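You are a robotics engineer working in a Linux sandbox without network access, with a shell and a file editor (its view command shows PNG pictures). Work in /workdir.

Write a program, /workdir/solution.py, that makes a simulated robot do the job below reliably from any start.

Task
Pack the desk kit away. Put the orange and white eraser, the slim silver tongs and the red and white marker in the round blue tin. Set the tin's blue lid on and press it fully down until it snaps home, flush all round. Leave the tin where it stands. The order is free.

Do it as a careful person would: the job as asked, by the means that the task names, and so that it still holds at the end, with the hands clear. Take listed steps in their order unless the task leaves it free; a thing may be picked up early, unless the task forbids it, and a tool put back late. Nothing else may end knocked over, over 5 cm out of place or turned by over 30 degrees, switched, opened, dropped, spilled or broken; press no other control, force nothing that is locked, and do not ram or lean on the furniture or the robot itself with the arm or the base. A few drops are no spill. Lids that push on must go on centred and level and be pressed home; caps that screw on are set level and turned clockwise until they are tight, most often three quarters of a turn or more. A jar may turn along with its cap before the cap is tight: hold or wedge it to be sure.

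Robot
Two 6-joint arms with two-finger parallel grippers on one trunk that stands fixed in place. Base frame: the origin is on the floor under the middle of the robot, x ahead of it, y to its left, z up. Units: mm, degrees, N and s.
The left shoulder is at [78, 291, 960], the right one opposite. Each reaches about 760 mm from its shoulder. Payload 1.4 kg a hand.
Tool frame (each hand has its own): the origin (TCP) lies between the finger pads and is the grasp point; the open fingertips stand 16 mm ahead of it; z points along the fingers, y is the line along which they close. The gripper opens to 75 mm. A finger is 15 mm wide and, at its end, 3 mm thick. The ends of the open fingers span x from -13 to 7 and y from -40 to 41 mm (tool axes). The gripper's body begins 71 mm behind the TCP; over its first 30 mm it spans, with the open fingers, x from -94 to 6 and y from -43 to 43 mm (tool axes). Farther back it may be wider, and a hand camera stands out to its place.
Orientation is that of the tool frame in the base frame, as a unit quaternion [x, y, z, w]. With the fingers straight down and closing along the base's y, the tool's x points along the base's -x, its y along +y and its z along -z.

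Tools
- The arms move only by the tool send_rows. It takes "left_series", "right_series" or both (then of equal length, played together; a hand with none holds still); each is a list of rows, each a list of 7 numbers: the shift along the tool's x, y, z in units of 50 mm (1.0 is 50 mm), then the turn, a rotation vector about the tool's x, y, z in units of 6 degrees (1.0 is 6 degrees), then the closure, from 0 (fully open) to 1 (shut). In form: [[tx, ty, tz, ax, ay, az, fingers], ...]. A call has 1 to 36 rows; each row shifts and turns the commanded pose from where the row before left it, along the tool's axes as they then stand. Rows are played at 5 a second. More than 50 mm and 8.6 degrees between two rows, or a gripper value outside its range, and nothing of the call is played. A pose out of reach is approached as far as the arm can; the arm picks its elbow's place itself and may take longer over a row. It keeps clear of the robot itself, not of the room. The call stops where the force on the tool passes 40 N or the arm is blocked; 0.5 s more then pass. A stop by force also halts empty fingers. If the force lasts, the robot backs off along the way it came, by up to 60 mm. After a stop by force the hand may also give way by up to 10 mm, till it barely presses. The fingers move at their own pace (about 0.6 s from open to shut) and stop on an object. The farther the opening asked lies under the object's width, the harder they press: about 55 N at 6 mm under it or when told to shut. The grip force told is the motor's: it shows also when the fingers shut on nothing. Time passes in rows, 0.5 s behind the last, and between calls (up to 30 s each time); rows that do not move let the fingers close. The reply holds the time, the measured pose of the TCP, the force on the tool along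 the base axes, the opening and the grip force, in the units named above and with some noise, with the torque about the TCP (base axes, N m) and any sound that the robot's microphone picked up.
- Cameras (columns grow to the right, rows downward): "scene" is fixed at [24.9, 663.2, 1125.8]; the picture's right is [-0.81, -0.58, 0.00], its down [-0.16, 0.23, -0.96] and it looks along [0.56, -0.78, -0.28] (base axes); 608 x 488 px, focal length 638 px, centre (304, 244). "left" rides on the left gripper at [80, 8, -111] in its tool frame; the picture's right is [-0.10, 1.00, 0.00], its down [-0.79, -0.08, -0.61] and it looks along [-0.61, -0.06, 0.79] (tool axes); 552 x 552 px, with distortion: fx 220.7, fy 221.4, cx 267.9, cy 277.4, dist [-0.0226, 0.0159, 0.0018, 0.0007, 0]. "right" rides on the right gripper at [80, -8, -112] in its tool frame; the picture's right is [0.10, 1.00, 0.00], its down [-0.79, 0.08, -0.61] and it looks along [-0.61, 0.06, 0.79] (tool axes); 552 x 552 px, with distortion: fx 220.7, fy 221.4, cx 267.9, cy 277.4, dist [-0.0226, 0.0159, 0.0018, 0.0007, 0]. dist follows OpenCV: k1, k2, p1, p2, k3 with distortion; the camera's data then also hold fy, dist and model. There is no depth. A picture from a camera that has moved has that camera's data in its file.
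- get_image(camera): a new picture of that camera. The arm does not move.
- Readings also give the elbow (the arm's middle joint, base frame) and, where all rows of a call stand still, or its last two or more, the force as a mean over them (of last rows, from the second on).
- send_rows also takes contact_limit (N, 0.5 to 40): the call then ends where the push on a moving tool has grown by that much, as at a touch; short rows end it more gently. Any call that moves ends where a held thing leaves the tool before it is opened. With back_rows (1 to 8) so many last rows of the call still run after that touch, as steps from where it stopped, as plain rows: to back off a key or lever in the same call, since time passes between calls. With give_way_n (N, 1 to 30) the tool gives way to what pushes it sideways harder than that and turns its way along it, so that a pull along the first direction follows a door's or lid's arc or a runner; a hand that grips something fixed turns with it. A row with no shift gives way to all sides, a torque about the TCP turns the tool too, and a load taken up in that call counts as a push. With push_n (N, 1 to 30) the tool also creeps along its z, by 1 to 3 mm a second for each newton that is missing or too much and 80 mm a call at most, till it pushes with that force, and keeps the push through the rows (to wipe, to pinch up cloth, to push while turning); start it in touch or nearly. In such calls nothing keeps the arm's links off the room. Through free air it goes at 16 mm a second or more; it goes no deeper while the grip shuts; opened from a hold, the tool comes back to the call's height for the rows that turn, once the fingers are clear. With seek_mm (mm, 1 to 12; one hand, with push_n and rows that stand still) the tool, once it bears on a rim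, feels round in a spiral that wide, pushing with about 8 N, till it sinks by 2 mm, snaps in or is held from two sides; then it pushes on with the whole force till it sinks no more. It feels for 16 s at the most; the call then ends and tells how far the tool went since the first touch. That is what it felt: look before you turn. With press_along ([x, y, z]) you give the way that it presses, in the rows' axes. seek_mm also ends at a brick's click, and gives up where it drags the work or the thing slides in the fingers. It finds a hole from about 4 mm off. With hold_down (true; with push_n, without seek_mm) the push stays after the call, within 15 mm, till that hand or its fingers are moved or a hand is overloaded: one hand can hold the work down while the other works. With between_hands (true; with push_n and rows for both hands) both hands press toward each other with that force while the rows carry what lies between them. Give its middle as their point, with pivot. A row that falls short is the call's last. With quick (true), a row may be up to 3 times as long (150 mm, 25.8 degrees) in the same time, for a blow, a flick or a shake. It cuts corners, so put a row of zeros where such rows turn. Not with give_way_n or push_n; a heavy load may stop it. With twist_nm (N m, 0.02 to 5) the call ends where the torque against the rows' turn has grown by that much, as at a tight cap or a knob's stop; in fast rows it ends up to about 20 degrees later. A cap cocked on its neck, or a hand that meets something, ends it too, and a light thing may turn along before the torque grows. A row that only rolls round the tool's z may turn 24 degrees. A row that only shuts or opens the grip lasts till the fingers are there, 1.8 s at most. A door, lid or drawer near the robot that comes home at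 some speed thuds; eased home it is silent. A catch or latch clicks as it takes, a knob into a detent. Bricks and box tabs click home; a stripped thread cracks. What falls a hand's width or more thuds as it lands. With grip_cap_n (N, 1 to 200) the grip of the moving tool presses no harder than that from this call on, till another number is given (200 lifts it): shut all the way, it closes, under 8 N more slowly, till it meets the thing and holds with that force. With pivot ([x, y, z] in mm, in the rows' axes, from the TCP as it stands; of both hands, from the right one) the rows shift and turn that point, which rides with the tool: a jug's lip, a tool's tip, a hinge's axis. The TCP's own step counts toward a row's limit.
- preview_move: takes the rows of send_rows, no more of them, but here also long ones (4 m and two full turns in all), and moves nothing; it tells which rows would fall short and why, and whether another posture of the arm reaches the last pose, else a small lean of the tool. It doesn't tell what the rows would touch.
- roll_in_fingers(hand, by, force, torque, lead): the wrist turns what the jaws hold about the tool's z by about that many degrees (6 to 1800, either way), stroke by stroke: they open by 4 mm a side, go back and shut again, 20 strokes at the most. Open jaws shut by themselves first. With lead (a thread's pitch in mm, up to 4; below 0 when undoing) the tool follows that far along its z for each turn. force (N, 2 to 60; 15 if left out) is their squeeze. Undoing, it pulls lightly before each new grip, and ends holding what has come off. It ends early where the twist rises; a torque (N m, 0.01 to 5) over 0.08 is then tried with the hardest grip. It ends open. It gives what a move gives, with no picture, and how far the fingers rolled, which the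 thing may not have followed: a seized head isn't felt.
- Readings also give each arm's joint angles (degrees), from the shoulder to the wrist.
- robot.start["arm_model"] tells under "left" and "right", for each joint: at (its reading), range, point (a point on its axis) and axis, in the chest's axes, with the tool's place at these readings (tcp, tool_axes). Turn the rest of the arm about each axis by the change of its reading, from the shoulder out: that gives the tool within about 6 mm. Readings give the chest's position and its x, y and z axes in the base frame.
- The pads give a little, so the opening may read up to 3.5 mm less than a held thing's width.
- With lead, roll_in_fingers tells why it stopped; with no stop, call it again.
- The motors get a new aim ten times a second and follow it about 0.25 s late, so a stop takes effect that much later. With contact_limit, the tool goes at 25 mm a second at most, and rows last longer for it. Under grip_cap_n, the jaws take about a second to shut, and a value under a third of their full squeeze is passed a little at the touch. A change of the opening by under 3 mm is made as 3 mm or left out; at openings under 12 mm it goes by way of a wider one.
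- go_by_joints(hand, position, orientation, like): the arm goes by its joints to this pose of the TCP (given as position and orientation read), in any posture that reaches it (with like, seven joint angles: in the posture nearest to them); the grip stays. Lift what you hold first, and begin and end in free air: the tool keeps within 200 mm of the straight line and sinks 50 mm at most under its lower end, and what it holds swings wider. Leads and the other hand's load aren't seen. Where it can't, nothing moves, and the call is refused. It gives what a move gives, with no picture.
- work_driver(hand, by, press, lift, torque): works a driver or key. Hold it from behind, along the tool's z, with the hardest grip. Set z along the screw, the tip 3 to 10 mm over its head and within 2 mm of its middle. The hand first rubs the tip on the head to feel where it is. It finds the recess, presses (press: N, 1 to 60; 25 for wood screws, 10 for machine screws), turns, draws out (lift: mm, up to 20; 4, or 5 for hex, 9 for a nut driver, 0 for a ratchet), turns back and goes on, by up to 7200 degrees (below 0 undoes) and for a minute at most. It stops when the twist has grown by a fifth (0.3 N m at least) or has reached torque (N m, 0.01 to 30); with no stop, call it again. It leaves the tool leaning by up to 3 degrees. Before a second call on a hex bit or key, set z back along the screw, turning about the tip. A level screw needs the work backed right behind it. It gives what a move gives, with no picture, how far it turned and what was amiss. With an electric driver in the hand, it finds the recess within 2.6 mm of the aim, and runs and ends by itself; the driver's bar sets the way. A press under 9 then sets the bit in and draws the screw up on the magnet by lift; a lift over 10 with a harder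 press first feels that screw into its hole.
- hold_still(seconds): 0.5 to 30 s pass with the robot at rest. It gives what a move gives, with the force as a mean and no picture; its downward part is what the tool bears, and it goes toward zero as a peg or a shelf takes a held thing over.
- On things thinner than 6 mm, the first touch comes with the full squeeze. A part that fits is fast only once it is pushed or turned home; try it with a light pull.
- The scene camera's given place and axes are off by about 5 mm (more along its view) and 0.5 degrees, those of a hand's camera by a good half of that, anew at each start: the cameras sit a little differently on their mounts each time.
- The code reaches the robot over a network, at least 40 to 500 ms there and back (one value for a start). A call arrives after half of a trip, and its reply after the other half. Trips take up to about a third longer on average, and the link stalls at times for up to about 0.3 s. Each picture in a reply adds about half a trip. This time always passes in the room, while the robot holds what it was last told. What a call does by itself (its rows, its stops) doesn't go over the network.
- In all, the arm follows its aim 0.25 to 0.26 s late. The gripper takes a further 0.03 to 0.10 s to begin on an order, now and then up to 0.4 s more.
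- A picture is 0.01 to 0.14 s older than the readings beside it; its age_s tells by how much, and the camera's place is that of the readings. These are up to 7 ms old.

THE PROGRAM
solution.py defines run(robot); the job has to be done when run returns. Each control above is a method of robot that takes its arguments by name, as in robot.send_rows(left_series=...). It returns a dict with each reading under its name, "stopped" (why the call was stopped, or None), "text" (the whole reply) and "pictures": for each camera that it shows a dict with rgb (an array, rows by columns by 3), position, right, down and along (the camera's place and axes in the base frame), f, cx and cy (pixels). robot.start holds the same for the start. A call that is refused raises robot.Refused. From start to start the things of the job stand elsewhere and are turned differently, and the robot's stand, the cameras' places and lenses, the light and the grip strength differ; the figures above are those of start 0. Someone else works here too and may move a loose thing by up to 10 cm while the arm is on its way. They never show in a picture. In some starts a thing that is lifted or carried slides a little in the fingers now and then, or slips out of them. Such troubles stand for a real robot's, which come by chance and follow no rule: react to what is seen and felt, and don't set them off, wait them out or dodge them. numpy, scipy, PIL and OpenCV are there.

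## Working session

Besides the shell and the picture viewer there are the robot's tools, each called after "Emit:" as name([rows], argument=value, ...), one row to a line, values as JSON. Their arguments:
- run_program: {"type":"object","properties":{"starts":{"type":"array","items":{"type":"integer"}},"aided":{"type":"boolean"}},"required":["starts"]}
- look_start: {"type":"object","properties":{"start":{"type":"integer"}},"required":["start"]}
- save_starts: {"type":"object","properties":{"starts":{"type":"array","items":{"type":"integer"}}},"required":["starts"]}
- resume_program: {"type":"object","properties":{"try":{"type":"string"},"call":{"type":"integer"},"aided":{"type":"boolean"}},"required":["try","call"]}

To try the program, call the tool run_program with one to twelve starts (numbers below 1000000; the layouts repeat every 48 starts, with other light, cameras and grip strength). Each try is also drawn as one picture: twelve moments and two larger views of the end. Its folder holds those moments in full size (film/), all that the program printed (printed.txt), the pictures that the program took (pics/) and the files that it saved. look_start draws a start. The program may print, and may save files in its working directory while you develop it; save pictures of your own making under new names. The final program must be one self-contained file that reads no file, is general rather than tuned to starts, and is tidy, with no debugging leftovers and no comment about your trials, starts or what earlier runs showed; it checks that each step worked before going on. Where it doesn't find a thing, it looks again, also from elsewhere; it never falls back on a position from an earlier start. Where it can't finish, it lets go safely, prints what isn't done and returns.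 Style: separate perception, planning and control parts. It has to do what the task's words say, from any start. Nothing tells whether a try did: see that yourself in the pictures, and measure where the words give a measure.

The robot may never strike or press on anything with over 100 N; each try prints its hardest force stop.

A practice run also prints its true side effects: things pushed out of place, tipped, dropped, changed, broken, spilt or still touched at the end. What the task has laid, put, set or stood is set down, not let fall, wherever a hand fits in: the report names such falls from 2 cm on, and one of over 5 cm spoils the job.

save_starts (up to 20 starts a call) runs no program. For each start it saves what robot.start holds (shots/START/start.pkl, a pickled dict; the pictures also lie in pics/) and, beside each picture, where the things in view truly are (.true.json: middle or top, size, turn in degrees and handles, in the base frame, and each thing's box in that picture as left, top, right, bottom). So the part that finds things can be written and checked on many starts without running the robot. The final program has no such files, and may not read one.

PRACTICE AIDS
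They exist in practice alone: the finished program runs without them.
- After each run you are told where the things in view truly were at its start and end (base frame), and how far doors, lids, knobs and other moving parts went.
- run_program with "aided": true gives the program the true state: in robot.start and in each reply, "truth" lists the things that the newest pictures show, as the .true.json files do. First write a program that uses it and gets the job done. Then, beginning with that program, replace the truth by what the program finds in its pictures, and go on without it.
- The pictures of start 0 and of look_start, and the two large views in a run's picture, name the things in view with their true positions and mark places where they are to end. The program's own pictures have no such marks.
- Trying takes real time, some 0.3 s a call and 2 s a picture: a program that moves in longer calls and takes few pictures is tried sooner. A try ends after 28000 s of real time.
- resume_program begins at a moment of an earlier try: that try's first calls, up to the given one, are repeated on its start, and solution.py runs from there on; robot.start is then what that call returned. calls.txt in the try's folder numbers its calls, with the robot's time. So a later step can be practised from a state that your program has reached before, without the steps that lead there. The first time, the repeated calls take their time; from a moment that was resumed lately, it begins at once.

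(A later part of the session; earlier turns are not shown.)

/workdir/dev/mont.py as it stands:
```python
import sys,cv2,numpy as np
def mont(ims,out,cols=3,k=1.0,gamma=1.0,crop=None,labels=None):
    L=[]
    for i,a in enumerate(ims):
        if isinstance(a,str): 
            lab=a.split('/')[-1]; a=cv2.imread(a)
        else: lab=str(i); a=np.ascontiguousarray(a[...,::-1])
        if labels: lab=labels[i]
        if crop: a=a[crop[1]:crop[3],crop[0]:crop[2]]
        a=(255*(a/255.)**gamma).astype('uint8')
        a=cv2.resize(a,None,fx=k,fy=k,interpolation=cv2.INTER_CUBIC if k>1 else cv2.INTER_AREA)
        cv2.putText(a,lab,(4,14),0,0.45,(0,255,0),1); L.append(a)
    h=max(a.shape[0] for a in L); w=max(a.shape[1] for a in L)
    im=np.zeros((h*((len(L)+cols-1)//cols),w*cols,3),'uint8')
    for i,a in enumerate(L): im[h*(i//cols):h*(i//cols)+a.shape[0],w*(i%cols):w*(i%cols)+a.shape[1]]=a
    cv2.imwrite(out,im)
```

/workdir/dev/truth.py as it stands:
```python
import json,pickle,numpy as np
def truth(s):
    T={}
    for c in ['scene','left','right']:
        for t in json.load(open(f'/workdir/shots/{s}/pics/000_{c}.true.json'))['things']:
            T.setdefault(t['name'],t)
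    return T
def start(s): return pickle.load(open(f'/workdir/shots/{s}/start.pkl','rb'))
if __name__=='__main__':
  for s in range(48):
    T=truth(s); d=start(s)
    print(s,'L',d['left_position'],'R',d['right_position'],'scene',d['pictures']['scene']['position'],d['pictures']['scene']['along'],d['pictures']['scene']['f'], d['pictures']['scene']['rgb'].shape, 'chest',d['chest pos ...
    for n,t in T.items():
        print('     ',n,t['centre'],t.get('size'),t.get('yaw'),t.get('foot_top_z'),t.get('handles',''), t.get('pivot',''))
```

```bash
cd /workdir && cat src/c_things.py
```

```text
def ramp(value, low, high):
    return np.clip((value - low) / (high - low), 0, 1)


def seen_mean(values, unseen=0.):
    """The mean along the last axis of the values that are not NaN."""
    count = np.isfinite(values).sum(-1)
    return np.where(count > 0, np.nansum(values, -1) / np.maximum(count, 1), unseen)


def redness(levels):
    red, green, blue = np.moveaxis(levels, -1, 0)
    return ramp(red - green - 1.2 * np.abs(green - blue), .1, .45)


def orangeness(levels):
    red, green, blue = np.moveaxis(levels, -1, 0)
    return ramp(np.minimum(red - green, 1.6 * (green - blue)), .06, .25)


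def whiteness(levels):
    return ramp(np.ptp(levels, axis=-1), .4, .15) * ramp(levels.mean(-1), 3.7, 4.3)


def box_section(x, half_width, bottom, top):
    return [(x, -half_width, bottom), (x, half_width, bottom), (x, half_width, top), (x, -half_width, top)]


def round_section(x, radius, count=16):
    return np.roll(circle(x * UP, radius, count), 1, axis=1)


@dataclass(eq=False)
class Kind:
    """One of the things to be packed. It lies along its own x."""
    name: str
    size: tuple
    sections: np.ndarray                # its outline at each end and wherever its colour changes
    colours: tuple                      # a colour's test and the stretch along x that has to pass it
    most_roll: float                    # how far the line of the fingers may slope when they take it
    most_offset: float                  # how far from its middle it may be held

    @property
    def points(self):
        length, width, height = np.array(self.size) / 2
        section = grid([-width, 0., width], [-height, height])
        if self.sections.shape[1] > 4:
            section = height * heading(np.arange(0., 360., 45.))[:, :2]
        return np.array([(x, y, z) for x in np.linspace(-length, length, int(length / 5) + 1) for y, z in section])


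ERASER = Kind('eraser', (62., 22., 12.), np.array([box_section(x, 11, -6, 6) for x in (-31, 9, 31)], float),
              ((orangeness, -28, 5), (whiteness, 13, 28)), 14., 16.)
MARKER = Kind('marker', (135., 19., 18.), np.array([round_section(x, 9) for x in (-67.5, -62, 20, 67.5)]),
              ((redness, 24, 64), (whiteness, -56, 16)), 20., 42.)
TONGS = Kind('tongs', (120., 11., 7.), np.array([box_section(-60, 4.5, -3.5, 7), box_section(60, 4, -3.5, -.5)]),
             (), 7., 30.)
KINDS = MARKER, ERASER, TONGS
# The lid, about its own z from the middle of its lower edge.
LID_SECTIONS = np.array([circle(height * UP, radius, 48) for radius, height in ((LID_RADIUS, 0), (100.5, 14))])
KNOB_HEIGHT = 28.


@dataclass
class Thing:
    """Where such a thing lies."""
    kind: Kind
    centre: np.ndarray
    yaw: float

    @property
    def pose(self):
        return frame(turn(UP * self.yaw), self.centre)


def level_poses(centres, yaws):
    return frame(turn(np.asarray(yaws)[..., None] * UP), centres)


def behind_tin(camera, rim, points):
    """Which points the tin hides or holds."""
    start = (points - rim)[..., :2]
    rise = np.clip((rim[2] - points[..., 2:]) / np.maximum(camera.place[2] - points[..., 2:], 1), 0, 1)
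    way = rise * (camera.place - points)[..., :2]
    nearest = start + way * np.clip(-dot(start, way) / (dot(way, way) + 1e-9), 0, 1)[..., None]
    return (norm(nearest) < TIN_RADIUS + 3) & (points[..., 2] < rim[2])


def table_colours(camera, rim, points):
    return np.where(behind_tin(camera, rim, points)[..., None], np.nan, camera.sample(camera.project(points)))


def likeness(camera, rim, kind, poses):
    """For each pose: how much (0 to 1) the picture shows such a thing there, and what share of it is in view."""
    half = kind.size[0] / 2
    x = np.linspace(5 - half, half - 5, 9)
    first, last = kind.sections[[0, -1]]
    sections = first + (last - first) * ((x + half) / (2 * half))[:, None, None]
    eye = unit(carry(inverse(poses), camera.place[None])[:, 0])
    across = unit(np.cross([1., 0., 0.], eye))
    extents = np.einsum('skc,nc->nsk', sections, across)
    spine = np.c_[x, 0 * x, sections[..., 2].max(1) - kind.size[2] / 4]
    inner = [spine + side * kind.size[1] / 5 * across[:, None] * [1, 1, 0] for side in (1, -1)]
    outer = [spine * [1, 0, 0] + across[:, None] * offsets[..., None] for offsets in (extents.max(2) + 4, extents.min(2) - 4)]
    beyond = half + (5 + kind.size[2] / 2 * np.abs(eye[:, 0])) / norm(eye[:, 1:])
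    probes = np.concatenate([*inner, *outer, beyond[:, None, None] * [[-1, 0, 0], [1, 0, 0]]], 1)
    levels = table_colours(camera, rim, carry(poses, probes))
    on, beside = (levels[:, first:first + 18].reshape(-1, 2, 9, 3) for first in (0, 18))
    if kind.colours:
        terms = [seen_mean(test(on[:, :, (x > low) & (x < high)])) for test, low, high in kind.colours]
        terms += [.25 + .75 * seen_mean(ramp(norm(on - beside), .1, .6))]
    else:
        terms = [seen_mean(ramp((on - beside).mean(-1), .03, .25)), seen_mean(ramp(on[..., 0] - on[..., 2], .4, .2)) ** 2]
    ends = np.nan_to_num(ramp(norm(on[:, :, [0, -1]].mean(1) - levels[:, 36:]), .08, .45), nan=.5)
    return np.prod(terms + [.45 + .55 * ends], (0, 2)), np.isfinite(on + beside).mean((1, 2, 3))


def likely_poses(camera, rim, kind, around, reach):
    """Poses worth trying: those with the thing's coloured or shiny part on a spot that stands out."""
    steps = span(reach, 2.5)
    spots = around + grid(steps, steps, [0.])
    levels = table_colours(camera, rim, spots)
    cue, middle = levels.mean(-1), 0.
    if kind.colours:
        test, low, high = kind.colours[0]
        cue, middle = test(levels), (low + high) / 2
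    cue = np.nan_to_num(cue, nan=9.).reshape(len(steps), -1).astype(np.float32)
    size = int(kind.size[1] / 1.25) | 1
    cue = np.where(cue < 9, cv2.morphologyEx(cue, cv2.MORPH_TOPHAT, np.ones((size, size), np.uint8)), 0)
    cue = cv2.GaussianBlur(cue, (0, 0), kind.size[1] / 12)
    cue = (cue * (cue >= cv2.dilate(cue, np.ones((3, 1), np.uint8)))
           * (cue >= .9 * cv2.dilate(cue, np.ones((1, 3), np.uint8)))).ravel()
    spots = spots[np.argsort(-cue)[:min(500, (cue > .05).sum())]]
    return level_poses(spots[:, None], np.arange(0., 360., 6.)).reshape(-1, 4, 4) @ frame(origin=[-middle, 0, 0])


def best_nearby(score, pose, reach, rounds=4):
    """The best-scoring pose within these shifts along, and turns about, this pose's axes, and its score."""
    def poses(choices):
        return pose @ frame(turn(choices[:, 3:]), choices[:, :3])

    choice, cost = best_choice(lambda choices: -score(poses(choices)), np.outer(reach, [-1, 1]), rounds, 150)
    return poses(choice[None])[0], -cost


def visible_edges(camera, sections, pose):
    """Points, in a convex body's axes, on those of its edges that face the camera, and the edges' directions."""
    eye = carry(inverse(pose), camera.place[None])[0]
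    following = np.roll(sections, -1, 1)
    facing = dot(np.cross((following - sections)[:-1], np.diff(sections, axis=0)), eye - sections[:-1]) > 0
    axis, count = (sections[-1] - sections[0]).mean(0), sections.shape[1]
    faces = np.vstack([[axis @ (sections[0, 0] - eye) > 0] * count, facing, [axis @ (eye - sections[-1, 0]) > 0] * count])
    rings = faces[:-1] | faces[1:]
    lengthwise = (np.logical_or if count == 4 else np.logical_xor)(facing, np.roll(facing, 1, 1))
    starts = np.vstack([sections[rings], sections[:-1][lengthwise]])
    return edge_points(camera, pose, starts, np.vstack([following[rings], sections[1:][lengthwise]]))


def edge_points(camera, pose, starts, ends):
    """Points a few pixels apart on straight edges given in a body's axes, and the edges' directions."""
    pixels = norm(camera.project(carry(pose, ends)) - camera.project(carry(pose, starts)))
    counts = np.clip(np.ceil(pixels / 5), 1, 30).astype(int)
    parts = np.concatenate([(np.arange(count) + .5) / count for count in counts])
    ways = np.repeat(ends - starts, counts, 0)
    return np.repeat(starts, counts, 0) + parts[:, None] * ways, unit(ways)


def edge_contrast(camera, poses, points, ways, gap=1.3):
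    """0 to 1 for each pose and edge point: how much the picture differs to the edge's two sides."""
    here = camera.project(carry(poses, points))
    across = gap * unit(camera.project(carry(poses, points + ways)) - here + 1e-9)[..., ::-1] * [1, -1]
    step = norm(camera.sample(here + across) - camera.sample(here - across))
    return step / (step + .35)


def fit_edges(camera, rim, sections, pose, reach):
    """The pose within `reach` of this one at which a body's edges stand out best, and how well (0 to 1)."""
    for gap, share in ((2.5, 1.), (1.3, .3)):
        points, ways = visible_edges(camera, sections, pose)
        shown = ~behind_tin(camera, rim, carry(pose, points))
        pose, score = best_nearby(lambda p: seen_mean(edge_contrast(camera, p, points[shown], ways[shown], gap)),
                                  pose, share * np.array(reach), 2 * np.count_nonzero(reach) - 2)
    return pose, score


def search_thing(cameras, desk, kind, around, reach):
    """Where within `reach` such a thing lies on the table, and how sure (0 to 1) the pictures are of it."""
    around = np.r_[around[:2], desk.table + kind.size[2] / 2]
    candidates = []
    for camera in cameras:
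        poses = likely_poses(camera, desk.rim, kind, around, reach)
        if len(poses):
            scores = np.prod(likeness(camera, desk.rim, kind, poses), 0)
            for _ in range(2):
                best = poses[scores.argmax()]
                if scores.max() > .15 and all(norm((best - other)[:3, 3]) > 12 for other in candidates):
                    candidates.append(best)
                scores[norm((poses - best)[:, :3, 3]) < 60] = 0
    if not candidates:
        return None, 0.
    sureness, camera, pose = max((weigh(cameras, desk.rim, kind, pose) for pose in candidates), key=lambda w: w[0])
    ways_round = [pose, pose @ frame(turn(180 * UP))][:1 if kind.colours else 2]
    pose, _ = max((fit_edges(camera, desk.rim, kind.sections, pose, (14, 8, 0, 0, 0, 9)) for pose in ways_round),
                  key=lambda fit: fit[1])
    return Thing(kind, pose[:3, 3], bearing(pose[:3, 0])), sureness


def weigh(cameras, rim, kind, candidate):
    """How well the pictures together bear out a thing near this pose, the best of them, and the pose in it."""
    scores, weights, poses = [], [], []
    for camera in cameras:
        pose, _ = best_nearby(lambda p: np.prod(likeness(camera, rim, kind, p), 0), candidate,
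                              (10 if kind.colours else 30, 7, 0, 0, 0, 7), 2)
        score, share = likeness(camera, rim, kind, pose[None])
        sight = camera.place - pose[:3, 3]
        scores.append(score[0])
        weights.append(share[0] ** 2 * ramp(sight[2] / dot(sight, sight), 1 / 2000, 1 / 500))
        poses.append(pose)
    votes = np.multiply(scores, weights)
    return votes.sum() / (sum(weights) + .3), cameras[votes.argmax()], poses[votes.argmax()]


def search_lid(cameras, desk, around, reach):
    """The middle of the lid's lower edge as it lies on the table, and how sure the pictures are of it."""
    spots = np.r_[around[:2], desk.table] + grid(span(reach, 8.), span(reach, 8.), [0.])
    spots = spots[norm((spots - desk.rim)[:, :2]) > TIN_RADIUS + LID_RADIUS - 10]
    top = LID_SECTIONS[-1, 0, 2] * UP
    votes, weights = [], []
    for camera in cameras:
        inner, outer = (table_colours(camera, desk.rim, spots[:, None] + circle(top, radius, 20)) for radius in (88., 122.))
        blue, beside = (ramp(levels[..., 2] - levels[..., 0], .2, .5) for levels in (inner, outer))
        weights.append(np.isfinite(blue + beside).mean(1) ** 2)
        glare = ramp(inner.min(-1), 5.1, 5.4) * (seen_mean(blue)[:, None] > .2)
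        votes.append(weights[-1] * (seen_mean(np.maximum(blue, glare)) - seen_mean(beside)))
    sureness = np.sum(votes, 0) / (np.sum(weights, 0) + .3)
    best = sureness.argmax()
    camera = cameras[np.argmax(np.array(votes)[:, best])]
    return fit_edges(camera, desk.rim, LID_SECTIONS, frame(origin=spots[best]), (20, 20, 0, 0, 0, 0))[0][:3, 3], sureness[best]


# The hole punch that lives in the tin, in its own axes from the middle of the rim: its plate,
# and the outline of its head and lever, which rise along y.
PUNCH_PLATE = -37.5, 77.5, 52.5, -69.
PUNCH_ENDS = -35., 75.
PUNCH_OUTLINE = np.array([[-44, -44], [-33, -43], [0, -22], [20, -12], [47, -5]], float).T


def punch_yaw(cameras, rim):
    """Which way the punch's x points, by the edges of its lever."""
    sides = np.array([np.c_[np.full(5, x), PUNCH_OUTLINE.T] for x in PUNCH_ENDS])
    starts = np.vstack([*sides[:, :-1], sides[0, [0, 1, -1]]])
    ends = np.vstack([*sides[:, 1:], sides[1, [0, 1, -1]]])
    poses = level_poses(rim, np.arange(0., 360., 1.5))
    scores = sum(seen_mean(edge_contrast(camera, poses, *edge_points(camera, poses[0], starts, ends), 2.))
                 for camera in cameras)
    return bearing(poses[scores.argmax(), :3, 0])
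```

```bash
cd /workdir && cat src/d_paths.py src/e_plans.py
```

```text
# ======================================================================================
# Planning
# ======================================================================================

FULL_OPENING = 75.
# Sections of a finger, in tool axes: z, the x of its back edge, and its thickness.
FINGER = np.array([[18, -6, 3.5], [8, -13, 5], [0, -20, 7], [-10, -30, 9.5], [-20, -41, 12.5],
                   [-30, -53, 17.5], [-40, -68, 22.5], [-50, -92, 27], [-68, -97, 28]], float)


def stroke(corners, spacing):
    """Evenly spaced points along a broken line."""
    corners = np.asarray(corners, float)
    run = np.r_[0., np.cumsum(norm(np.diff(corners, axis=0)))]
    stops = np.linspace(0, run[-1], int(run[-1] / spacing) + 2)
    return np.stack([np.interp(stops, run, values) for values in corners.T], -1)


@lru_cache(maxsize=None)
def hand_points(opening):
    """Points on the fingers, the gripper's body and the camera, in tool axes."""
    z, back, thick = FINGER.T
    front, flat = np.full_like(z, 6.), np.zeros_like(z)
    edges = [(front, flat, 9.), (front, thick, 7.), (back, .6 * thick, 9.), ((front + back) / 2, .85 * thick, 12.)]
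    finger = np.vstack([stroke(np.c_[x, y, z], spacing) for x, y, spacing in edges]) + [0, opening / 2, 0]
    body = [stroke([(6, 0, -71), (6, 43, -71), (-94, 43, -71), (-94, 0, -71)], 12.),
            stroke([(6, 0, -101), (6, 43, -101)], 10.), stroke([(-10, 8, -116), (76, 8, -116)], 7.),
            [91, 8, -125] + grid([-16, 0, 16], [13], [-16, 0, 16])]
    half = np.vstack([finger, *body])
    return np.vstack([half, half * [1, -1, 1]])


def lowest(poses, points):
    return carry(poses, points)[..., 2].min(-1)


def within_reach(arm, poses, bend=16.):
    """The same poses, drawn toward the shoulder as far as the arm needs."""
    poses = np.array(poses)
    for _ in range(80):
        short = arm.readings_for(poses)[..., 2] < arm.STRAIGHT + bend
        if not short.any():
            break
        poses = shifted(poses, -3 * short[..., None] * heading(arm.azimuth(poses[..., :3, 3])))
    return poses


def raised(arm, pose, points, height):
    """The pose lifted until these points of the hand and its load are above `height`."""
    return within_reach(arm, shifted(pose, UP * np.maximum(height - lowest(pose, points), 0)[..., None]))


def overhead_path(arm, start, goal, points, height):
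    """Joint readings that lead straight up, over everything lower than `height`, and down to the goal."""
    first, last = raised(arm, start, points, height), raised(arm, goal, points, height)
    q0, q1 = arm.readings_for(first), arm.readings_for(last)
    swing = arm.true_tool(np.linspace(q0, q1, int(np.abs(q1 - q0).max()) + 2)[1:])
    return arm.readings_for(np.concatenate([within_reach(arm, line(start, first)), raised(arm, swing, points, height),
                                            within_reach(arm, line(last, goal))[:-1], goal[None]]))


def joint_step(arm, q, pose, goal):
    """A small joint move from the pose toward the goal. It spares the shoulder, which sticks and jumps."""
    def change(a, b):
        return np.r_[(b - a)[:3, 3] * [1, 1, .7], .7 * difference(a, b)[1]]

    effects = np.array([change(arm.tool(q), arm.tool(q + .1 * e)) / .1 for e in np.eye(6)]).T
    return np.linalg.lstsq(np.vstack([effects, np.diag([2., 7., 2., .7, .6, .3])]),
                           np.r_[change(pose, goal), np.zeros(6)], rcond=None)[0]


def viewpoint(arm, target, distance, tilt, swing=0., spin=0.):
    """A pose that shows `target` in the free part of the hand's picture, as near to the wish as is in reach."""
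    axes = hand_axes(arm.azimuth(target) + swing, tilt, spin - swing)
    sight = axes @ [-.15, 0., .99]
    pose = within_reach(arm, frame(axes, target - distance * sight - axes @ CAMERA_IN_TOOL), 22.)
    for _ in range(3):
        wanted = unit(target - carry(pose, CAMERA_IN_TOOL[None])[0])
        sight = pose[:3, :3] @ [-.15, 0., .99]
        correction = turn(.6 * np.degrees(np.cross(sight, wanted)))
        pose = within_reach(arm, frame(correction @ pose[:3, :3], pose[:3, 3]), 22.)
    return pose


def rest_pose(arm):
    return frame(hand_axes(0., 10.), arm.base + [210., 40. * arm.sign, 40.])


TIN_FLOOR = -81.
PAD_END = 18.
KNOB_OPENING = 50.


def box_gap(pose, size, points):
    """How far the points are from a box that is taken to reach down to the ground."""
    local = (points - pose[:3, 3]) @ pose[:3, :3]
    local[..., :2] = np.abs(local[..., :2])
    return np.max(local - np.array(size) / 2, axis=-1)


@dataclass
class Desk:
    """What is known of the things on the table."""
    rim: np.ndarray
    punch_yaw: float = 0.
    lid: np.ndarray = None              # the middle of its underside, while it lies on the table
    things: dict = None

    @property
    def table(self):
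        return self.rim[2] - TIN_HEIGHT

    @property
    def safe_height(self):
        return self.rim[2] + 45

    @property
    def punch(self):
        return frame(turn(UP * self.punch_yaw), self.rim)

    def others(self, kind):
        return [thing for thing in self.things.values() if thing.kind is not kind]

    def wall_gap(self, points):
        """How far each point is from the tin's wall."""
        return np.hypot(np.abs(norm((points - self.rim)[..., :2]) - 97), np.maximum(points[..., 2] - self.rim[2], 0)) - 1

    def clutter_gap(self, points, but):
        """How far each point is from the punch, the lid and the things that are not of one kind."""
        x, y, z = np.moveaxis((points - self.rim) @ self.punch[:3, :3], -1, 0)
        near, far, half, top = PUNCH_PLATE
        gaps = [np.maximum.reduce([near - x, x - far, np.abs(y) - half, z - top]),
                np.maximum.reduce([PUNCH_ENDS[0] - x, x - PUNCH_ENDS[1], PUNCH_OUTLINE[0, 0] - y,
                                   y - PUNCH_OUTLINE[0, -1], .87 * (z - np.interp(y, *PUNCH_OUTLINE))])]
        gaps += [box_gap(other.pose, other.kind.size, points) for other in self.others(but)]
        if self.lid is not None:
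            out, high = norm((points - self.lid)[..., :2]), points[..., 2] - self.table
            gaps += [np.maximum(out - LID_RADIUS, high - 18), np.maximum(out - 12, high - 35)]
        return np.minimum.reduce(gaps)

    def gap(self, points, but):
        return np.minimum(self.wall_gap(points), self.clutter_gap(points, but))

    def bed(self, points):
        """The height of what lies in the tin under these points."""
        x, y, _ = np.moveaxis((points - self.rim) @ self.punch[:3, :3], -1, 0)
        near, far, half, top = PUNCH_PLATE
        height = np.where((x > near) & (x < far) & (np.abs(y) < half), top, TIN_FLOOR)
        body = (x > PUNCH_ENDS[0]) & (x < PUNCH_ENDS[1]) & (y > PUNCH_OUTLINE[0, 0]) & (y < PUNCH_OUTLINE[0, -1])
        return self.rim[2] + np.where(body, np.interp(y, *PUNCH_OUTLINE), height)


def best_choice(cost, bounds, rounds=7, count=1500):
    """Minimises a cost that takes many rows of choices at once; returns the best row and its cost."""
    random = np.random.default_rng(0)
    low, high = np.array(bounds, float).T
    choices = random.uniform(low, high, (4 * count, len(low)))
    costs = cost(choices)
    for spread in np.geomspace(.2, .02, rounds):
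        order = np.argsort(costs)[:count // 25]
        children = np.repeat(choices[order], 25, 0)
        children += spread * (high - low) * random.normal(size=children.shape) * (random.random(children.shape) < .5)
        children = np.clip(children, low, high)
        choices, costs = np.vstack([choices[order], children]), np.r_[costs[order], cost(children)]
    return choices[costs.argmin()], costs.min()


def shortfall(value, wanted, least):
    """A cost that is nil above `wanted`, 1 at `least`, and forbidding below that."""
    return np.clip((wanted - value) / (wanted - least), 0, 1) ** 2 + (value < least) * (50 + least - value)


def strain(arm, poses):
    """What it costs to go down to these poses from above: a stretched arm is unsteady, joints have ends."""
    q, above = arm.readings_for(poses), arm.readings_for(shifted(poses, 35 * UP))
    bend = np.minimum(q[:, 2], above[:, 2] + 4) - arm.STRAIGHT
    beyond = norm(arm.true_tool(q)[:, :3, 3] - poses[:, :3, 3])
    room = np.minimum(q - arm.limits[:, 0], arm.limits[:, 1] - q).min(1)
    return 1.5 * shortfall(bend, 45, 16) + .3 * beyond + shortfall(room, 20, 6)


def hand_cloud(poses, openings):
    """The hand's points at many poses, each with its own opening."""
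    shut, wide = hand_points(0.), hand_points(FULL_OPENING)
    share = (np.broadcast_to(openings, len(poses)) / FULL_OPENING)[:, None, None]
    return carry(poses, shut + share * (wide - shut))


def grip_poses(size, lean, along, roll):
    """Tool poses in a lying thing's axes: the fingers across it at `along`, their tips on the table."""
    axes = turn(roll[:, None] * [1, 0, 0]) @ hand_axes(0., lean)
    tips = grid([-6., 6.], [-size[1] / 2 - 3, size[1] / 2 + 3], [PAD_END])
    height = -size[2] / 2 - (tips @ axes[:, 2].T).min(0)
    pinch = (height / -axes[:, 2, 2]).clip(max=PAD_END)[:, None] * axes[:, :, 2]
    return frame(axes, np.c_[along - pinch[:, 0], -pinch[:, 1], height])


@dataclass
class Grasp:
    """A way to take a thing, which stays the same when the thing turns out to lie a little differently."""
    crosswise: bool                     # by its ends, not by its sides
    lean: np.ndarray
    along: np.ndarray
    roll: np.ndarray
    skew: np.ndarray                    # the closing fingers turn the thing by this much
    side: np.ndarray                    # from which of its ends the hand comes
    margin: np.ndarray

    def size(self, thing):
        length, width, height = thing.kind.size
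        return (width, length, height) if self.crosswise else (length, width, height)

    def opening(self, thing):
        skew = np.radians(np.abs(self.skew))
        return np.minimum(self.size(thing)[1] / np.cos(skew) + 26 * np.tan(skew) + 2 * self.margin, FULL_OPENING)

    def _facing(self):
        return 90. * self.crosswise + 180. * (self.side > 0)

    def holding(self, thing):
        """The thing's pose in the tool's axes once the fingers have closed."""
        grip = grip_poses(self.size(thing), self.lean, self.along, self.roll)
        return inverse(frame(turn(self._facing()[:, None] * UP)) @ grip)

    def pose(self, thing):
        grip = grip_poses(self.size(thing), self.lean, 0 * self.along, self.roll)
        facing = self._facing()
        return thing.pose @ frame(turn((facing + self.skew)[:, None] * UP), self.along[:, None] * heading(facing)) @ grip

    def cost(self, arm, desk, thing):
        poses, kind = self.pose(thing), thing.kind
        cost = (strain(arm, poses) + (self.skew / 22) ** 2 + (self.roll / kind.most_roll) ** 2 + .4 * self.crosswise
                + .5 * (self.along / kind.most_offset) ** 2 + .3 * (self.lean / 50) ** 2 + shortfall(self.margin, 12, 3))
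        worth = cost < 40
        cloud = hand_cloud(poses[worth], self.opening(thing)[worth])
        body = hand_points(0.)[:, 2] < -40
        cost[~worth] += 60
        cost[worth] += (2 * shortfall(desk.gap(cloud, kind).min(1), 14, 3)
                        + shortfall(cloud[:, body, 2].min(1) - desk.table, 25, 9))
        return cost


def grasp_bounds(kind, crosswise):
    offset, skew = (3., 5.) if crosswise else (kind.most_offset, 35.)
    return [(-25, 55), (-offset, offset), (-kind.most_roll, kind.most_roll), (-skew, skew), (-1, 1), (4, 14)]


def held_axes(holding, yaw, pitch, roll):
    """Tool axes that give a held thing this yaw, pitch and roll; yaw 0 has it point away from the hand."""
    outward = np.where(holding[..., 2, 0] - holding[..., 0, 0] < 0, 180., 0.)
    axes = turn(yaw[:, None] * UP) @ turn(pitch[:, None] * [0, 1, 0]) @ turn(roll[:, None] * [1, 0, 0])
    return axes @ turn(outward[..., None] * UP) @ np.swapaxes(holding[..., :3, :3], -1, -2)


TIN_BOUNDS = [(-45, 45), (-78, 78), (-180, 180), (-22, 22), (-35, 35), (0, 25)]


def tin_places(arm, desk, kind, holding, width, choices):
    """Tool poses that lay a held thing in the tin, with their costs and how far the thing would fall."""
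    x, y, yaw, pitch, roll, air = choices.T
    axes = held_axes(holding, yaw + desk.punch_yaw, pitch, roll)
    centres = carry(desk.punch, np.c_[x, y, 0 * x])
    lying = frame(axes @ holding[..., :3, :3], centres)
    body = carry(lying, kind.points)
    lying[:, 2, 3] += (desk.bed(body) - body[..., 2]).max(1) + air
    poses, body = lying @ inverse(holding), carry(lying, kind.points)
    halves = grid([-6., 0., 6.], [-1., 1.], np.linspace(8, kind.size[0] / 2, 5))
    halves = np.c_[halves[:, 1] * halves[:, 2], halves[:, 0], 0 * halves[:, 0]]
    supports = desk.bed(carry(frame(turn(bearing(lying[:, :3, 0])[:, None] * UP), centres), halves))
    fall = lying[:, 2, 3] - kind.size[2] / 2 - supports.reshape(-1, 6, 5).max(2).min(1)
    headroom = desk.rim[2] - desk.bed(body).max(1) - kind.size[2]
    uphill = kind.size[0] / 2 * np.sin(np.radians(yaw))
    cost = (strain(arm, poses) + 3 * shortfall(-fall, -3, -44) + air / 10 + 2 * shortfall(headroom, 24, 6)
            + 2 * shortfall(96 - norm((body - desk.rim)[..., :2]).max(1), 12, 3)
            + (uphill / 28) ** 2 + (pitch / 18) ** 2 + .5 * (roll / 30) ** 2)
    worth = cost < 40
    cloud = hand_cloud(poses[worth], width + 8.)
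    cost[~worth] += 60
    cost[worth] += (3 * shortfall(desk.wall_gap(cloud).min(1), 12, 3)
                    + shortfall(desk.clutter_gap(cloud, kind).min(1), 3, -2))
    return poses, cost, fall


def plan_packing(arm, desk, thing):
    """The best grasp of a thing that also lets this arm lay it in the tin, and its cost."""
    plans = []
    for crosswise in (False, True)[:1 + (thing.kind.size[0] < FULL_OPENING - 8)]:
        def cost(choices):
            grasp = Grasp(crosswise, *choices[:, :6].T)
            return grasp.cost(arm, desk, thing) + tin_places(
                arm, desk, thing.kind, grasp.holding(thing), grasp.size(thing)[1], choices[:, 6:])[1]

        choice, value = best_choice(cost, grasp_bounds(thing.kind, crosswise) + TIN_BOUNDS, 12)
        plans.append((Grasp(crosswise, *choice[:6, None]), value))
    return min(plans, key=lambda plan: plan[1])


def plan_release(arm, desk, kind, holding, width):
    """The best tool pose for laying what the hand holds in the tin, its cost and the fall."""
    choice, _ = best_choice(lambda c: tin_places(arm, desk, kind, holding, width, c)[1], TIN_BOUNDS, 9)
    return [values[0] for values in tin_places(arm, desk, kind, holding, width, choice[None])]


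def knob_grip(lid, azimuth, tilt):
    """The tool pose that has the lid's knob between the ends of the fingers."""
    axes = hand_axes(azimuth, tilt)
    return frame(axes, carry(lid, KNOB_HEIGHT * UP[None])[0] - axes @ [-2., 0., 7.])


def plan_lid(arm, desk, lid):
    """The best grip on the knob of the lid at this pose that also lets this arm set it on the tin, and its cost."""
    def cost(choices):
        tilt, swing = choices.T
        taking = knob_grip(lid, arm.azimuth(lid[:3, 3]) + swing, tilt)
        setting = knob_grip(frame(origin=desk.rim), arm.azimuth(desk.rim), tilt)
        cloud = hand_cloud(taking, KNOB_OPENING)
        gaps = replace(desk, lid=None).gap(cloud, None).min(1)
        return (.5 * strain(arm, taking) + strain(arm, setting) + ((tilt - 20) / 45) ** 2 + (swing / 40) ** 2
                + shortfall(gaps, 15, 4) + shortfall(cloud[..., 2].min(1) - desk.table, 14, 6))

    (tilt, swing), value = best_choice(cost, [(5, 56), (-40, 40)], 4, 100)
    return knob_grip(lid, arm.azimuth(lid[:3, 3]) + swing, tilt), value


def lid_setting(arm, rim, holding):
    """A function that gives the tool pose for the held lid so far outward, so high, and with its near edge so low."""
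    out = heading(arm.azimuth(rim))
    facing = turn(UP * (bearing(out) - bearing(inverse(holding)[:3, 1]) + 90))

    def pose(outward, height, lean):
        return frame(turn(lean * np.cross(out, UP)) @ facing, rim + outward * out + height * UP) @ inverse(holding)

    return pose
```

```bash
cd /workdir && cat src/f_hand.py src/g_job.py
```

```text
# ======================================================================================
# Control
# ======================================================================================

NOTHING = np.zeros((0, 3))


class Trouble(Exception):
    """A step did not work."""


class Hand:
    """Moves one arm to true poses, making up for its joints' friction, and works its gripper and camera."""

    FRICTION = np.array([.15, .75, .4, .22, .25, .17])     # how far each joint trails its aim
    STICKING = np.array([1., 4., 2., 1.5, 2., 1.])       # how fast that turns round with the joint
    STIFFNESS = np.array([80., 80., 80., 10., 10., 10.])    # N m per radian

    def __init__(self, robot, side):
        self.robot, self.side = robot, side
        self.arm = Arm(robot.start, side)
        self._note(robot.start)
        self.mount = inverse(self.arm.tool(self.q)) @ Camera(robot.start['pictures'][side]).pose
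        self.aim = self.q.copy()        # the commanded joint angles
        self.lead = np.zeros(6)         # the part of aim - q that friction takes
        self.droop = np.zeros(6)        # the part that stays whichever way a joint turns
        self.closure = 0.
        self.load = NOTHING             # points of what it holds, in tool axes
        self.heard_snap = False

    def _note(self, reply):
        self.reply = reply
        axes = Rotation.from_quat(reply[self.side + '_orientation']).as_matrix()
        self.q = self.arm.joints(frame(axes, reply[self.side + '_position']))
        self.opening = reply[self.side + '_opening']

    @property
    def play(self):
        return self.lead / self.FRICTION

    @property
    def pose(self):
        return self.arm.true_tool(self.q, self.play)

    @property
    def points(self):
        return np.vstack([hand_points(self.opening), self.load])

    def send(self, rows, **options):
        """Plays rows of shift and turn; tells whether they all ran."""
        series = [[*map(float, np.r_[shift / 50, rotation / 6]), self.closure] for shift, rotation in rows]
        self._note(self.robot.send_rows(**{self.side + '_series': series}, **options))
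        self.heard_snap |= 'snap' in self.reply['text']
        if self.reply['stopped']:
            self.aim = self.q + self.droop
        if len(self.load) and (self.opening < 2 or 'left the tool' in str(self.reply['stopped'])):
            self.load = NOTHING
            raise Trouble('it slipped out of the fingers')
        return not self.reply['stopped']

    def stay(self, count=1, **options):
        return self.send([(np.zeros(3), np.zeros(3))] * count, **options)

    def _play(self, aims, step, **options):
        poses = self.arm.tool(np.vstack([self.aim, aims]))
        rows, last = [], poses[0]
        for pose, following in zip(poses[1:], [*poses[2:], None]):
            if following is not None:
                shift, rotation = difference(last, following)
                if norm(shift) < step and norm(rotation) < min(8., step / 3):
                    continue
            shift, rotation = difference(last, pose)
            parts = int(max(norm(shift) / 48, norm(rotation) / 8.4)) + 1
            rows += [(turn(-rotation * i / parts) @ shift / parts, rotation / parts) for i in range(parts)]
            last = pose
        self.aim = aims[-1]
        return all(self.send(rows[first:first + 36], **options) for first in range(0, len(rows), 36))

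    def _lead_for(self, move):
        self.lead = np.clip(self.lead + self.STICKING * move, -self.FRICTION, self.FRICTION)
        return self.lead

    def follow(self, path, step=30., **options):
        """Leads the joints through these readings, `step` mm a row; tells whether nothing stopped it."""
        aims = [q + self.droop + self._lead_for(q - before) for before, q in zip([self.q, *path], path)]
        return self._play(np.array(aims), step, **options)

    def miss(self, goal):
        return goal[:3, 3] - self.pose[:3, 3]

    def settle(self, goal, within=2., tries=4):
        """Corrects what friction and load have left of the way to a pose in free air."""
        for _ in range(tries):
            miss = norm(self.miss(goal) * [1, 1, .6])
            if miss > 20:
                raise Trouble(f'the {self.side} hand did not get to its place')
            if miss < within:
                break
            move, before = joint_step(self.arm, self.q, self.pose, goal), self.q
            if not self._play((self.aim + 1.15 * move)[None], 30.):
                return
            self._lead_for(self.q - before)
        self.droop += .5 * np.clip(self.aim - self.q - self.lead - self.droop, -1, 1)

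    def straight(self, goal, step=20., **options):
        return self.follow(self.arm.readings_for(line(self.pose, goal, min(step, 8.)), self.play), step, **options)

    def travel(self, goal, height):
        if not self.follow(overhead_path(self.arm, self.pose, goal, self.points, height)):
            raise Trouble(f'the {self.side} arm was stopped on its way ({self.reply["stopped"]})')

    def rise(self, by, step=15.):
        self.straight(within_reach(self.arm, shifted(self.pose, by * UP)), step)

    def press(self, force):
        """Leans on what it touches with about this force, straight down."""
        pose = self.arm.tool(self.q)
        sinking = np.array([(pose - self.arm.tool(self.q + .01 * e))[2, 3] for e in np.eye(6)]) / np.radians(.01) / 1000
        self._play((self.q + self.droop + np.degrees(force * sinking / self.STIFFNESS))[None], 10.)
        self.stay(2)

    def set_opening(self, opening, **options):
        self.closure = float(np.clip(1 - opening / FULL_OPENING, 0, 1))
        self.stay(3, **options)

    def look(self):
        camera = develop(self.robot.get_image(camera=self.side)['pictures'][self.side])
        self.q = self.arm.joints(camera.pose @ inverse(self.mount))
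        blank_hand(camera, shifted(self.mount, self.arm.mount_shift), self.opening)
        return View(camera, self.arm, self.q, self.play, self.mount)


# ======================================================================================
# The job
# ======================================================================================

# Views of the tin that between them turn every joint: distance, tilt, swing and spin.
TIN_VIEWS = [(330, 15, 0, 10), (330, 35, -50, -35), (260, 30, 0, -65), (240, 40, -25, -10),
             (230, 45, 0, 0), (220, 40, 25, 20), (330, 35, 50, 35), (260, 30, 0, 65)]
# Views of the table: the direction from the tin (0 is away from the robot), how far out, and spin.
TABLE_VIEWS = {'left': [(80, 250, 0), (125, 260, 20), (180, 190, -20)], 'right': [(180, 190, 20), (-110, 245, 0)]}
# The way onto the tin: how far outward the lid is, how high above the rim, and how low its near edge.
# That edge goes over the rim first and is drawn against the wall, which centres the lid.
LID_WAY = [(-7, -4, 4), (-3, -5, 4), (4, -5, 4), (4, -8, 2), (3, -12, 0), (2, -18, 0)]
SURE = .5
INFEASIBLE = 40.


class Job:
    """The steps of the job, each with its own check."""

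    def __init__(self, robot):
        self.robot = robot
        self.hands = [Hand(robot, side) for side in ('left', 'right')]
        self.desk = None
        self.scene_pose = None

    # Looking

    def make_way_for(self, hand):
        for other in self.hands:
            if other is not hand and norm(other.miss(rest_pose(other.arm))) > 50:
                other.travel(rest_pose(other.arm), self.desk.safe_height + 15)

    def look_at(self, hand, target, distance, tilt, swing=0., spin=0.):
        self.make_way_for(hand)
        pose = viewpoint(hand.arm, target, distance, tilt, swing, spin)
        hand.travel(raised(hand.arm, pose, hand.points, self.desk.safe_height + 15), self.desk.safe_height + 10)
        hand.stay()
        return hand.look()

    def nearest_hand(self, point):
        return min(self.hands, key=lambda hand: norm(point - hand.arm.base))

    def scene(self):
        camera = develop(self.robot.get_image(camera='scene')['pictures']['scene'])
        return camera if self.scene_pose is None else camera.at(self.scene_pose)

    def find_tin(self):
        rim, score = search_tin(develop(self.robot.start['pictures']['scene']))
        self.desk = Desk(rim, things={})

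    def calibrate(self, hand, doubt):
        """Learns the arm's errors from views of the tin's rim; returns these views."""
        views, sightings = [], {}

        def sight(index, degrees):
            traced = trace_rim(views[index].placed(), self.desk.rim, degrees)
            if traced:
                sightings[index] = views[index], traced[0]
            return traced

        def fit():
            self.desk.rim, misfits = calibrate(hand.arm, list(sightings.values()), self.desk.rim, doubt)
            return misfits

        for wish in TIN_VIEWS:
            views.append(self.look_at(hand, self.desk.rim, *wish))
            if sight(len(views) - 1, 9. if sightings else 15.):
                fit()
        hand.arm.mount_shift = mount_shift(views)
        fit()
        for index in range(len(views)):
            sight(index, 4.)
        misfits = fit()
        note('cal', hand.side, sorted(sightings), misfits.round(2).tolist(), self.desk.rim, hand.arm.mount_shift)
        return [view.placed() for view in views]

    def survey(self, hand, spin_by=0.):
        rim = self.desk.rim
        return [self.look_at(hand, rim + out * heading(bearing(rim) + way) - TIN_HEIGHT * UP, 330, 5, 0, spin + spin_by).placed()
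                for way, out, spin in TABLE_VIEWS[hand.side]]

    def learn_the_desk(self):
        self.find_tin()
        of_tin, of_table = [], []
        for hand, doubt in zip(self.hands, (40., 0.)):
            tag('cal')
            of_tin += self.calibrate(hand, doubt)
            tag('survey')
            of_table += self.survey(hand)
        desk = self.desk
        desk.punch_yaw = punch_yaw(of_tin, desk.rim)
        traced = trace_rim(self.scene(), desk.rim, 3.)
        self.scene_pose = traced and traced[1].pose
        for kind in KINDS:
            thing, sureness = search_thing(of_table, desk, kind, desk.rim, 480)
            note('found', kind.name, sureness)
            if sureness > SURE:
                desk.things[kind] = thing
        lid, sureness = search_lid(of_table, desk, desk.rim, 450)
        desk.lid = lid if sureness > SURE else None

    def locate(self, kind, near):
        """Looks for a thing on the table: first near where it last was, then everywhere, then from elsewhere."""
        tag('locate')
        hand = self.nearest_hand(near)
        looks = [(lambda: [self.look_at(hand, near, 320, 5, 0, spin).placed() for spin in (-25, 25)], near, 220)]
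        looks += [(lambda by=by: [c for h in self.hands for c in self.survey(h, by)], self.desk.rim, 480) for by in (0, -40)]
        for take_pictures, around, reach in looks:
            thing, sureness = search_thing(take_pictures(), self.desk, kind, around, reach)
            note('locate', kind.name, sureness, thing and thing.centre)
            if sureness > SURE:
                return thing
        raise Trouble('it is not to be seen on the table')

    # Packing

    def choose_grasp(self, thing):
        best = None, None, INFEASIBLE
        for hand in sorted(self.hands, key=lambda hand: norm(thing.centre - hand.arm.base)):
            grasp, cost = plan_packing(hand.arm, self.desk, thing)
            note('plan', hand.side, cost, grasp)
            if cost < best[2]:
                best = hand, grasp, cost
            if cost < 1.5:
                break
        if best[0] is None:
            raise Trouble('neither hand can take it')
        return best[:2]

    def take(self, hand, grasp, thing):
        """Lifts a thing off the table and returns its pose in the tool's axes."""
        kind, desk = thing.kind, self.desk
        self.make_way_for(hand)
        hand.set_opening(grasp.opening(thing)[0])
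        hand.travel(within_reach(hand.arm, shifted(grasp.pose(thing)[0], 45 * UP)), desk.safe_height)
        hand.stay()
        tag('hover ' + kind.name)
        seen, sureness = search_thing([hand.look().placed()], desk, kind, thing.centre, 60)
        note('hover', sureness, seen and (seen.centre - thing.centre, seen.yaw - thing.yaw))
        if sureness < .3 or norm(seen.centre - thing.centre) > 20:
            raise Trouble('it no longer lies where it did')
        seen.yaw = thing.yaw + (seen.yaw - thing.yaw + 90) % 180 - 90
        if abs(seen.yaw - thing.yaw) > 12:
            raise Trouble('it has been turned')
        goal = grasp.pose(seen)[0]
        hand.straight(shifted(goal, 12 * UP), 10)
        hand.settle(shifted(goal, 12 * UP))
        hand.straight(shifted(goal, (-8 if kind is TONGS else -4) * UP), 5)
        note('down', hand.miss(goal))
        hand.set_opening(0)
        hand.stay()
        note('shut', hand.opening, hand.miss(goal))
        width = grasp.size(thing)[1]
        if not width - 7 < hand.opening < width + 4:
            raise Trouble('the fingers did not close on it')
        holding = grasp.holding(seen)[0]
        hand.load = carry(holding, kind.points)
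        hand.rise(50)
        tag('held ' + kind.name)
        hand.look()
        check_held(hand, kind, holding)
        return holding

    def lay_in_tin(self, hand, kind, holding):
        desk = self.desk
        goal, cost, fall = plan_release(hand.arm, desk, kind, holding, hand.opening)
        note('release', cost, fall, (inverse(desk.punch) @ goal @ holding)[:3, 3])
        if cost > INFEASIBLE:
            raise Trouble('it cannot be laid in the tin as it is held')
        hand.travel(raised(hand.arm, goal, hand.points, desk.rim[2] + 20), desk.safe_height)
        hand.stay()
        tag('over ' + kind.name)
        hand.look()
        check_held(hand, kind, holding)
        hand.straight(shifted(goal, 22 * UP), 10)
        hand.settle(shifted(goal, 22 * UP))
        for height in (8, -4):
            hand.straight(shifted(goal, height * UP), 5)
            note('lower', height, hand.miss(goal))
            if hand.miss(goal)[2] + height < -6:
                break
        tag('set ' + kind.name)
        hand.look()
        check_held(hand, kind, holding)
        hand.load = NOTHING
        hand.set_opening(hand.opening + 9)
        hand.stay(2)
        hand.rise(70, 12)

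    def pack(self, kind, near):
        thing = self.desk.things.pop(kind, None) or self.locate(kind, near)
        near[:] = thing.centre
        hand, grasp = self.choose_grasp(thing)
        holding = self.take(hand, grasp, thing)
        self.lay_in_tin(hand, kind, holding)
        tag('inside ' + kind.name)
        hand.set_opening(FULL_OPENING)
        for spin in (-60, 60):
            self.look_at(hand, self.desk.rim - 20 * UP, 230, 25, 0, spin)
        check_inside(self.desk)

    # The lid

    def take_lid(self):
        desk = self.desk
        if desk.lid is None:
            tag('locate lid')
            lid, sureness = search_lid([c for h in self.hands for c in self.survey(h)], desk, desk.rim, 450)
            if sureness < SURE:
                raise Trouble('the lid is not to be seen on the table')
            desk.lid = lid
        lid, desk.lid = frame(origin=desk.lid), None
        cost, hand, goal = min(((cost, hand, goal) for hand in self.hands for goal, cost in [plan_lid(hand.arm, desk, lid)]),
                               key=lambda plan: plan[0])
        note('lid plan', hand.side, cost, np.degrees(np.arccos(-goal[2, 2])))
        self.make_way_for(hand)
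        hand.set_opening(KNOB_OPENING)
        hand.travel(within_reach(hand.arm, shifted(goal, 50 * UP)), desk.safe_height)
        hand.stay()
        tag('hover lid')
        seen, score = fit_edges(hand.look().placed(), desk.rim, LID_SECTIONS, lid, (15, 15, 0, 0, 0, 0))
        note('hover lid', score, (seen - lid)[:3, 3])
        if score < .45:
            raise Trouble('the lid no longer lies where it did')
        goal = shifted(goal, (seen - lid)[:3, 3])
        hand.straight(shifted(goal, 12 * UP), 10)
        hand.settle(shifted(goal, 12 * UP))
        hand.straight(shifted(goal, -2 * UP), 5)
        hand.set_opening(0)
        hand.stay(2)
        note('shut', hand.opening, hand.miss(goal))
        if not 15 < hand.opening < 24:
            raise Trouble('the fingers did not close on the knob')
        holding = inverse(hand.pose) @ seen
        holding[1, 3] -= carry(holding, KNOB_HEIGHT * UP[None])[0, 1]
        hand.load = carry(holding, LID_SECTIONS[0])
        hand.rise(40)
        tag('held lid')
        hand.look()
        check_held(hand, None, holding)
        return hand, holding

    def close(self):
        desk = self.desk
        hand, holding = self.take_lid()
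        setting = lid_setting(hand.arm, desk.rim, holding)
        hand.travel(within_reach(hand.arm, setting(-7, 28, 0)), desk.rim[2] + 28)
        hand.stay()
        tag('over lid')
        hand.look()
        self.scene()
        check_held(hand, None, holding)
        hand.straight(setting(-7, 14, 4), 10)
        hand.settle(setting(-7, 14, 4))
        tag('near lid')
        hand.look()
        check_held(hand, None, holding)
        hand.heard_snap = False
        for step in LID_WAY:
            hand.straight(setting(*step), 4)
            note('way', step, hand.miss(setting(*step)))
        tag('on lid')
        hand.look()
        check_held(hand, None, holding)
        for force in (5, 12, 20, 28):
            was = hand.heard_snap
            hand.press(force)
            note('press', force, hand.miss(setting(0, -14, 0)), hand.reply[hand.side + '_wrist_force'])
            if was:
                break
        tag('pressed lid')
        hand.look()
        check_held(hand, None, holding)
        hand.straight(hand.pose)
        hand.load = NOTHING
        hand.set_opening(KNOB_OPENING)
        hand.rise(70)
        tag('closed')
        self.look_at(hand, desk.rim, 260, 40)
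        self.make_way_for(None)
        self.scene()
        check_closed(desk)

    def attempt(self, name, step):
        for _ in range(4):
            try:
                step()
                return True
            except Trouble as trouble:
                print(f'{name}: {trouble}')
                for hand in self.hands:
                    if hand.closure > 0:
                        hand.load = NOTHING
                        hand.set_opening(min(hand.opening + 12, FULL_OPENING))
                        hand.rise(max(self.desk.safe_height - hand.pose[2, 3], 10))
                        hand.set_opening(FULL_OPENING)
        return False

    def run(self):
        self.learn_the_desk()
        for kind in KINDS:
            near = self.desk.rim - TIN_HEIGHT * UP
            self.attempt(kind.name, lambda: self.pack(kind, near))
        self.attempt('lid', self.close)
```

```bash
cd /workdir && cat exp/log.py exp/e9.py dev/lib.py
```

```text
import pickle, time
np.set_printoptions(precision=1, suppress=True, linewidth=200)
LOG=[]; TAG=['']; TRUTH={}; JOB=[]
def tr(r): return {t['name']:t for t in r.get('truth',[])}
class Spy:
    def __init__(self,robot): self.r=robot; self.start=robot.start; self.Refused=robot.Refused; self.last=None; TRUTH.update(tr(robot.start))
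    def send_rows(self,**k):
        r=self.r.send_rows(**k); self.time=r['time']
        txt=[l for l in r.get('text','').split('\n') if l and not l.startswith(('left','right','chest','time'))]
        if txt or r.get('stopped'): print('   !!',r['time'],r['stopped'],[t[:200] for t in txt])
        return r
    def get_image(self,camera):
        r=self.r.get_image(camera=camera); self.last=r; TRUTH.update(tr(r)); return r
_look0=Hand.look
def _look(self):
    v=_look0(self); r=self.robot.last
    LOG.append(dict(tag=TAG[0],side=self.side,pic=r['pictures'][self.side],q=v.q,play=v.play,mount=v.mount,opening=self.opening,truth=tr(r),known=dict(TRUTH),time=getattr(self.robot,'time',0)))
    return v
Hand.look=_look
_scene0=Job.scene
def _scene(self):
    c=_scene0(self); r=self.robot.last
    LOG.append(dict(tag=TAG[0],side='scene',pic=r['pictures']['scene'],truth=tr(r),known=dict(TRUTH),time=getattr(self.robot,'time',0)))
    return c
Job.scene=_scene
def dump(job,robot):
    st={k:v for k,v in robot.start.items() if k!='pictures'}
    pickle.dump(dict(log=LOG,start=st,rim=job.desk.rim,scene_pose=job.scene_pose,arms={h.side:(h.arm.errors,h.arm.mount_shift) for h in job.hands}),open('log.pkl','wb'))
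NAMES={'eraser':'eraser','marker':'marker pen','tongs':'stamp tongs','lid':'lid'}
def tag(t): TAG[0]=t
def note(*a): print(f'[{getattr(JOB[0].robot,"time",0):.0f}]',*[round(float(x),2) if isinstance(x,(float,np.floating)) else x for x in a])
def off(): return JOB[0].desk.rim-np.r_[JOB[1],810.]
def check_held(hand,kind,holding):
    n=NAMES[kind.name if kind else 'lid']; t=LOG[-1]['truth'].get(n); P=hand.pose@holding
    LOG[-1 if LOG[-1]['side']!='scene' else -2].update(holding=holding)
    if not t: return note('   truth: not in view')
    c=P[:3,3]+(17*P[:3,2] if not kind else -2.5*P[:3,2] if kind is TONGS else 0); out=heading(hand.arm.azimuth(c))
    e=np.array(t['centre'])+off()-c; e=np.array([e@out,e@np.cross(UP,out),e[2]])
    tin=TRUTH['stamp tin']
    note('   truth',TAG[0],'true-model(out,left,up)',e,'tilt',t['tilt'],'model tilt',np.degrees(np.arccos(min(1,abs(P[2,2])))),'z',t['foot_top_z'],*(['rel tin',np.array(t['centre'][:2])-tin['centre'][:2],'tin moved',np.array(tin['centre'][:2])-JOB[1]] if not kind else []))
def check_inside(desk):
    for n in ('marker pen','eraser','stamp tongs'):
        t=TRUTH.get(n); 
        if t:
            p=(inverse(desk.punch)@np.r_[np.array(t['centre'])+off(),1])[:3]
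            if norm(p[:2])<100: note('   inside',n,p,'yaw',t['yaw'],'tilt',t['tilt'],t['foot_top_z'],'(seen)' if any(n in e['truth'] for e in LOG[-2:]) else '(NOT seen)')
def check_closed(desk):
    t=TRUTH['lid']; note('   closed',t['centre'],t['tilt'],t['foot_top_z'],TRUTH['stamp tin']['centre'])
def run(robot):
    robot=Spy(robot); j=Job(robot); JOB[:]=[j,np.array(TRUTH['stamp tin']['centre'][:2]) if TRUTH else np.zeros(2)]
    try: j.run()
    finally: dump(j,robot)
import glob,sys,pickle,json,time
sys.path.insert(0,'/workdir/dev')
for _f in sorted(glob.glob('/workdir/src/*.py')): exec(compile(open(_f).read(),_f,'exec'))
from truth import truth,start
from mont import mont
np.set_printoptions(precision=1,suppress=True,linewidth=200)
def draw(im,uv,col,k=1,closed=True,off=(0,0)):
    cv2.polylines(im,[np.round(((np.clip(uv,-2000,2000)-off+.5)*k-.5)*16).astype(np.int32)],closed,col,1,cv2.LINE_AA,4)
def rpose(d,side): return frame(Rotation.from_quat(d[side+'_orientation']).as_matrix(),d[side+'_position'])
def true_desk(T):
    d=Desk(np.r_[T['stamp tin']['centre'][:2],810.],T['stamp tin']['yaw']-180.,np.r_[T['lid']['centre'][:2],725.] if 'lid' in T else None,{})
    for k,n,o in ((ERASER,'eraser',0),(MARKER,'marker pen',0),(TONGS,'stamp tongs',90)):
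        if n in T: d.things[k]=Thing(k,np.r_[T[n]['centre'][:2],725+k.size[2]/2],T[n]['yaw']+o)
    return d
class Run:
    def __init__(self,path):
        import os
        if not os.path.isdir(path): path='/workdir/runs/'+path
        D=pickle.load(open(path+'/log.pkl','rb')); self.D=D; self.log=D['log']; self.rim=D['rim']; self.name=path.split('/')[-1]
        self.s=int(self.name.split('start')[1]); self.T0=truth(self.s%48)
        self.arms={}
        for side,(e,m) in D['arms'].items():
            a=Arm(D['start'],side); a.errors=e; a.mount_shift=m; self.arms[side]=a
        self.off=self.rim-np.r_[self.T0['stamp tin']['centre'][:2],810.]
    def view(self,i):
        e=self.log[i]; v=View(develop(e['pic']),self.arms[e['side']],e['q'],e['play'],e['mount'])
        blank_hand(v.camera,shifted(e['mount'],v.arm.mount_shift),e['opening']); return v
    def cam(self,i):
        e=self.log[i]
        if e['side']=='scene':
            c=develop(e['pic']); return c if self.D['scene_pose'] is None else c.at(self.D['scene_pose'])
        return self.view(i).placed()
    def idx(self,tag,side=None): return [i for i,e in enumerate(self.log) if e['tag'].startswith(tag) and (side==e['side'] or side is None and e['side']!='scene')]
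    def desk(self,T=None):
        d=true_desk(T or self.T0); d.rim=self.rim
        if d.lid is not None: d.lid=d.lid+self.off
        for t in d.things.values(): t.centre=t.centre+self.off
        return d
def runs(pattern): return [Run(p) for p in sorted(glob.glob('/workdir/runs/'+pattern),key=lambda p:(p.split('_')[0],int(p.split('start')[1])))]
def u8(a): return np.clip(a,0,255).astype('uint8')
```

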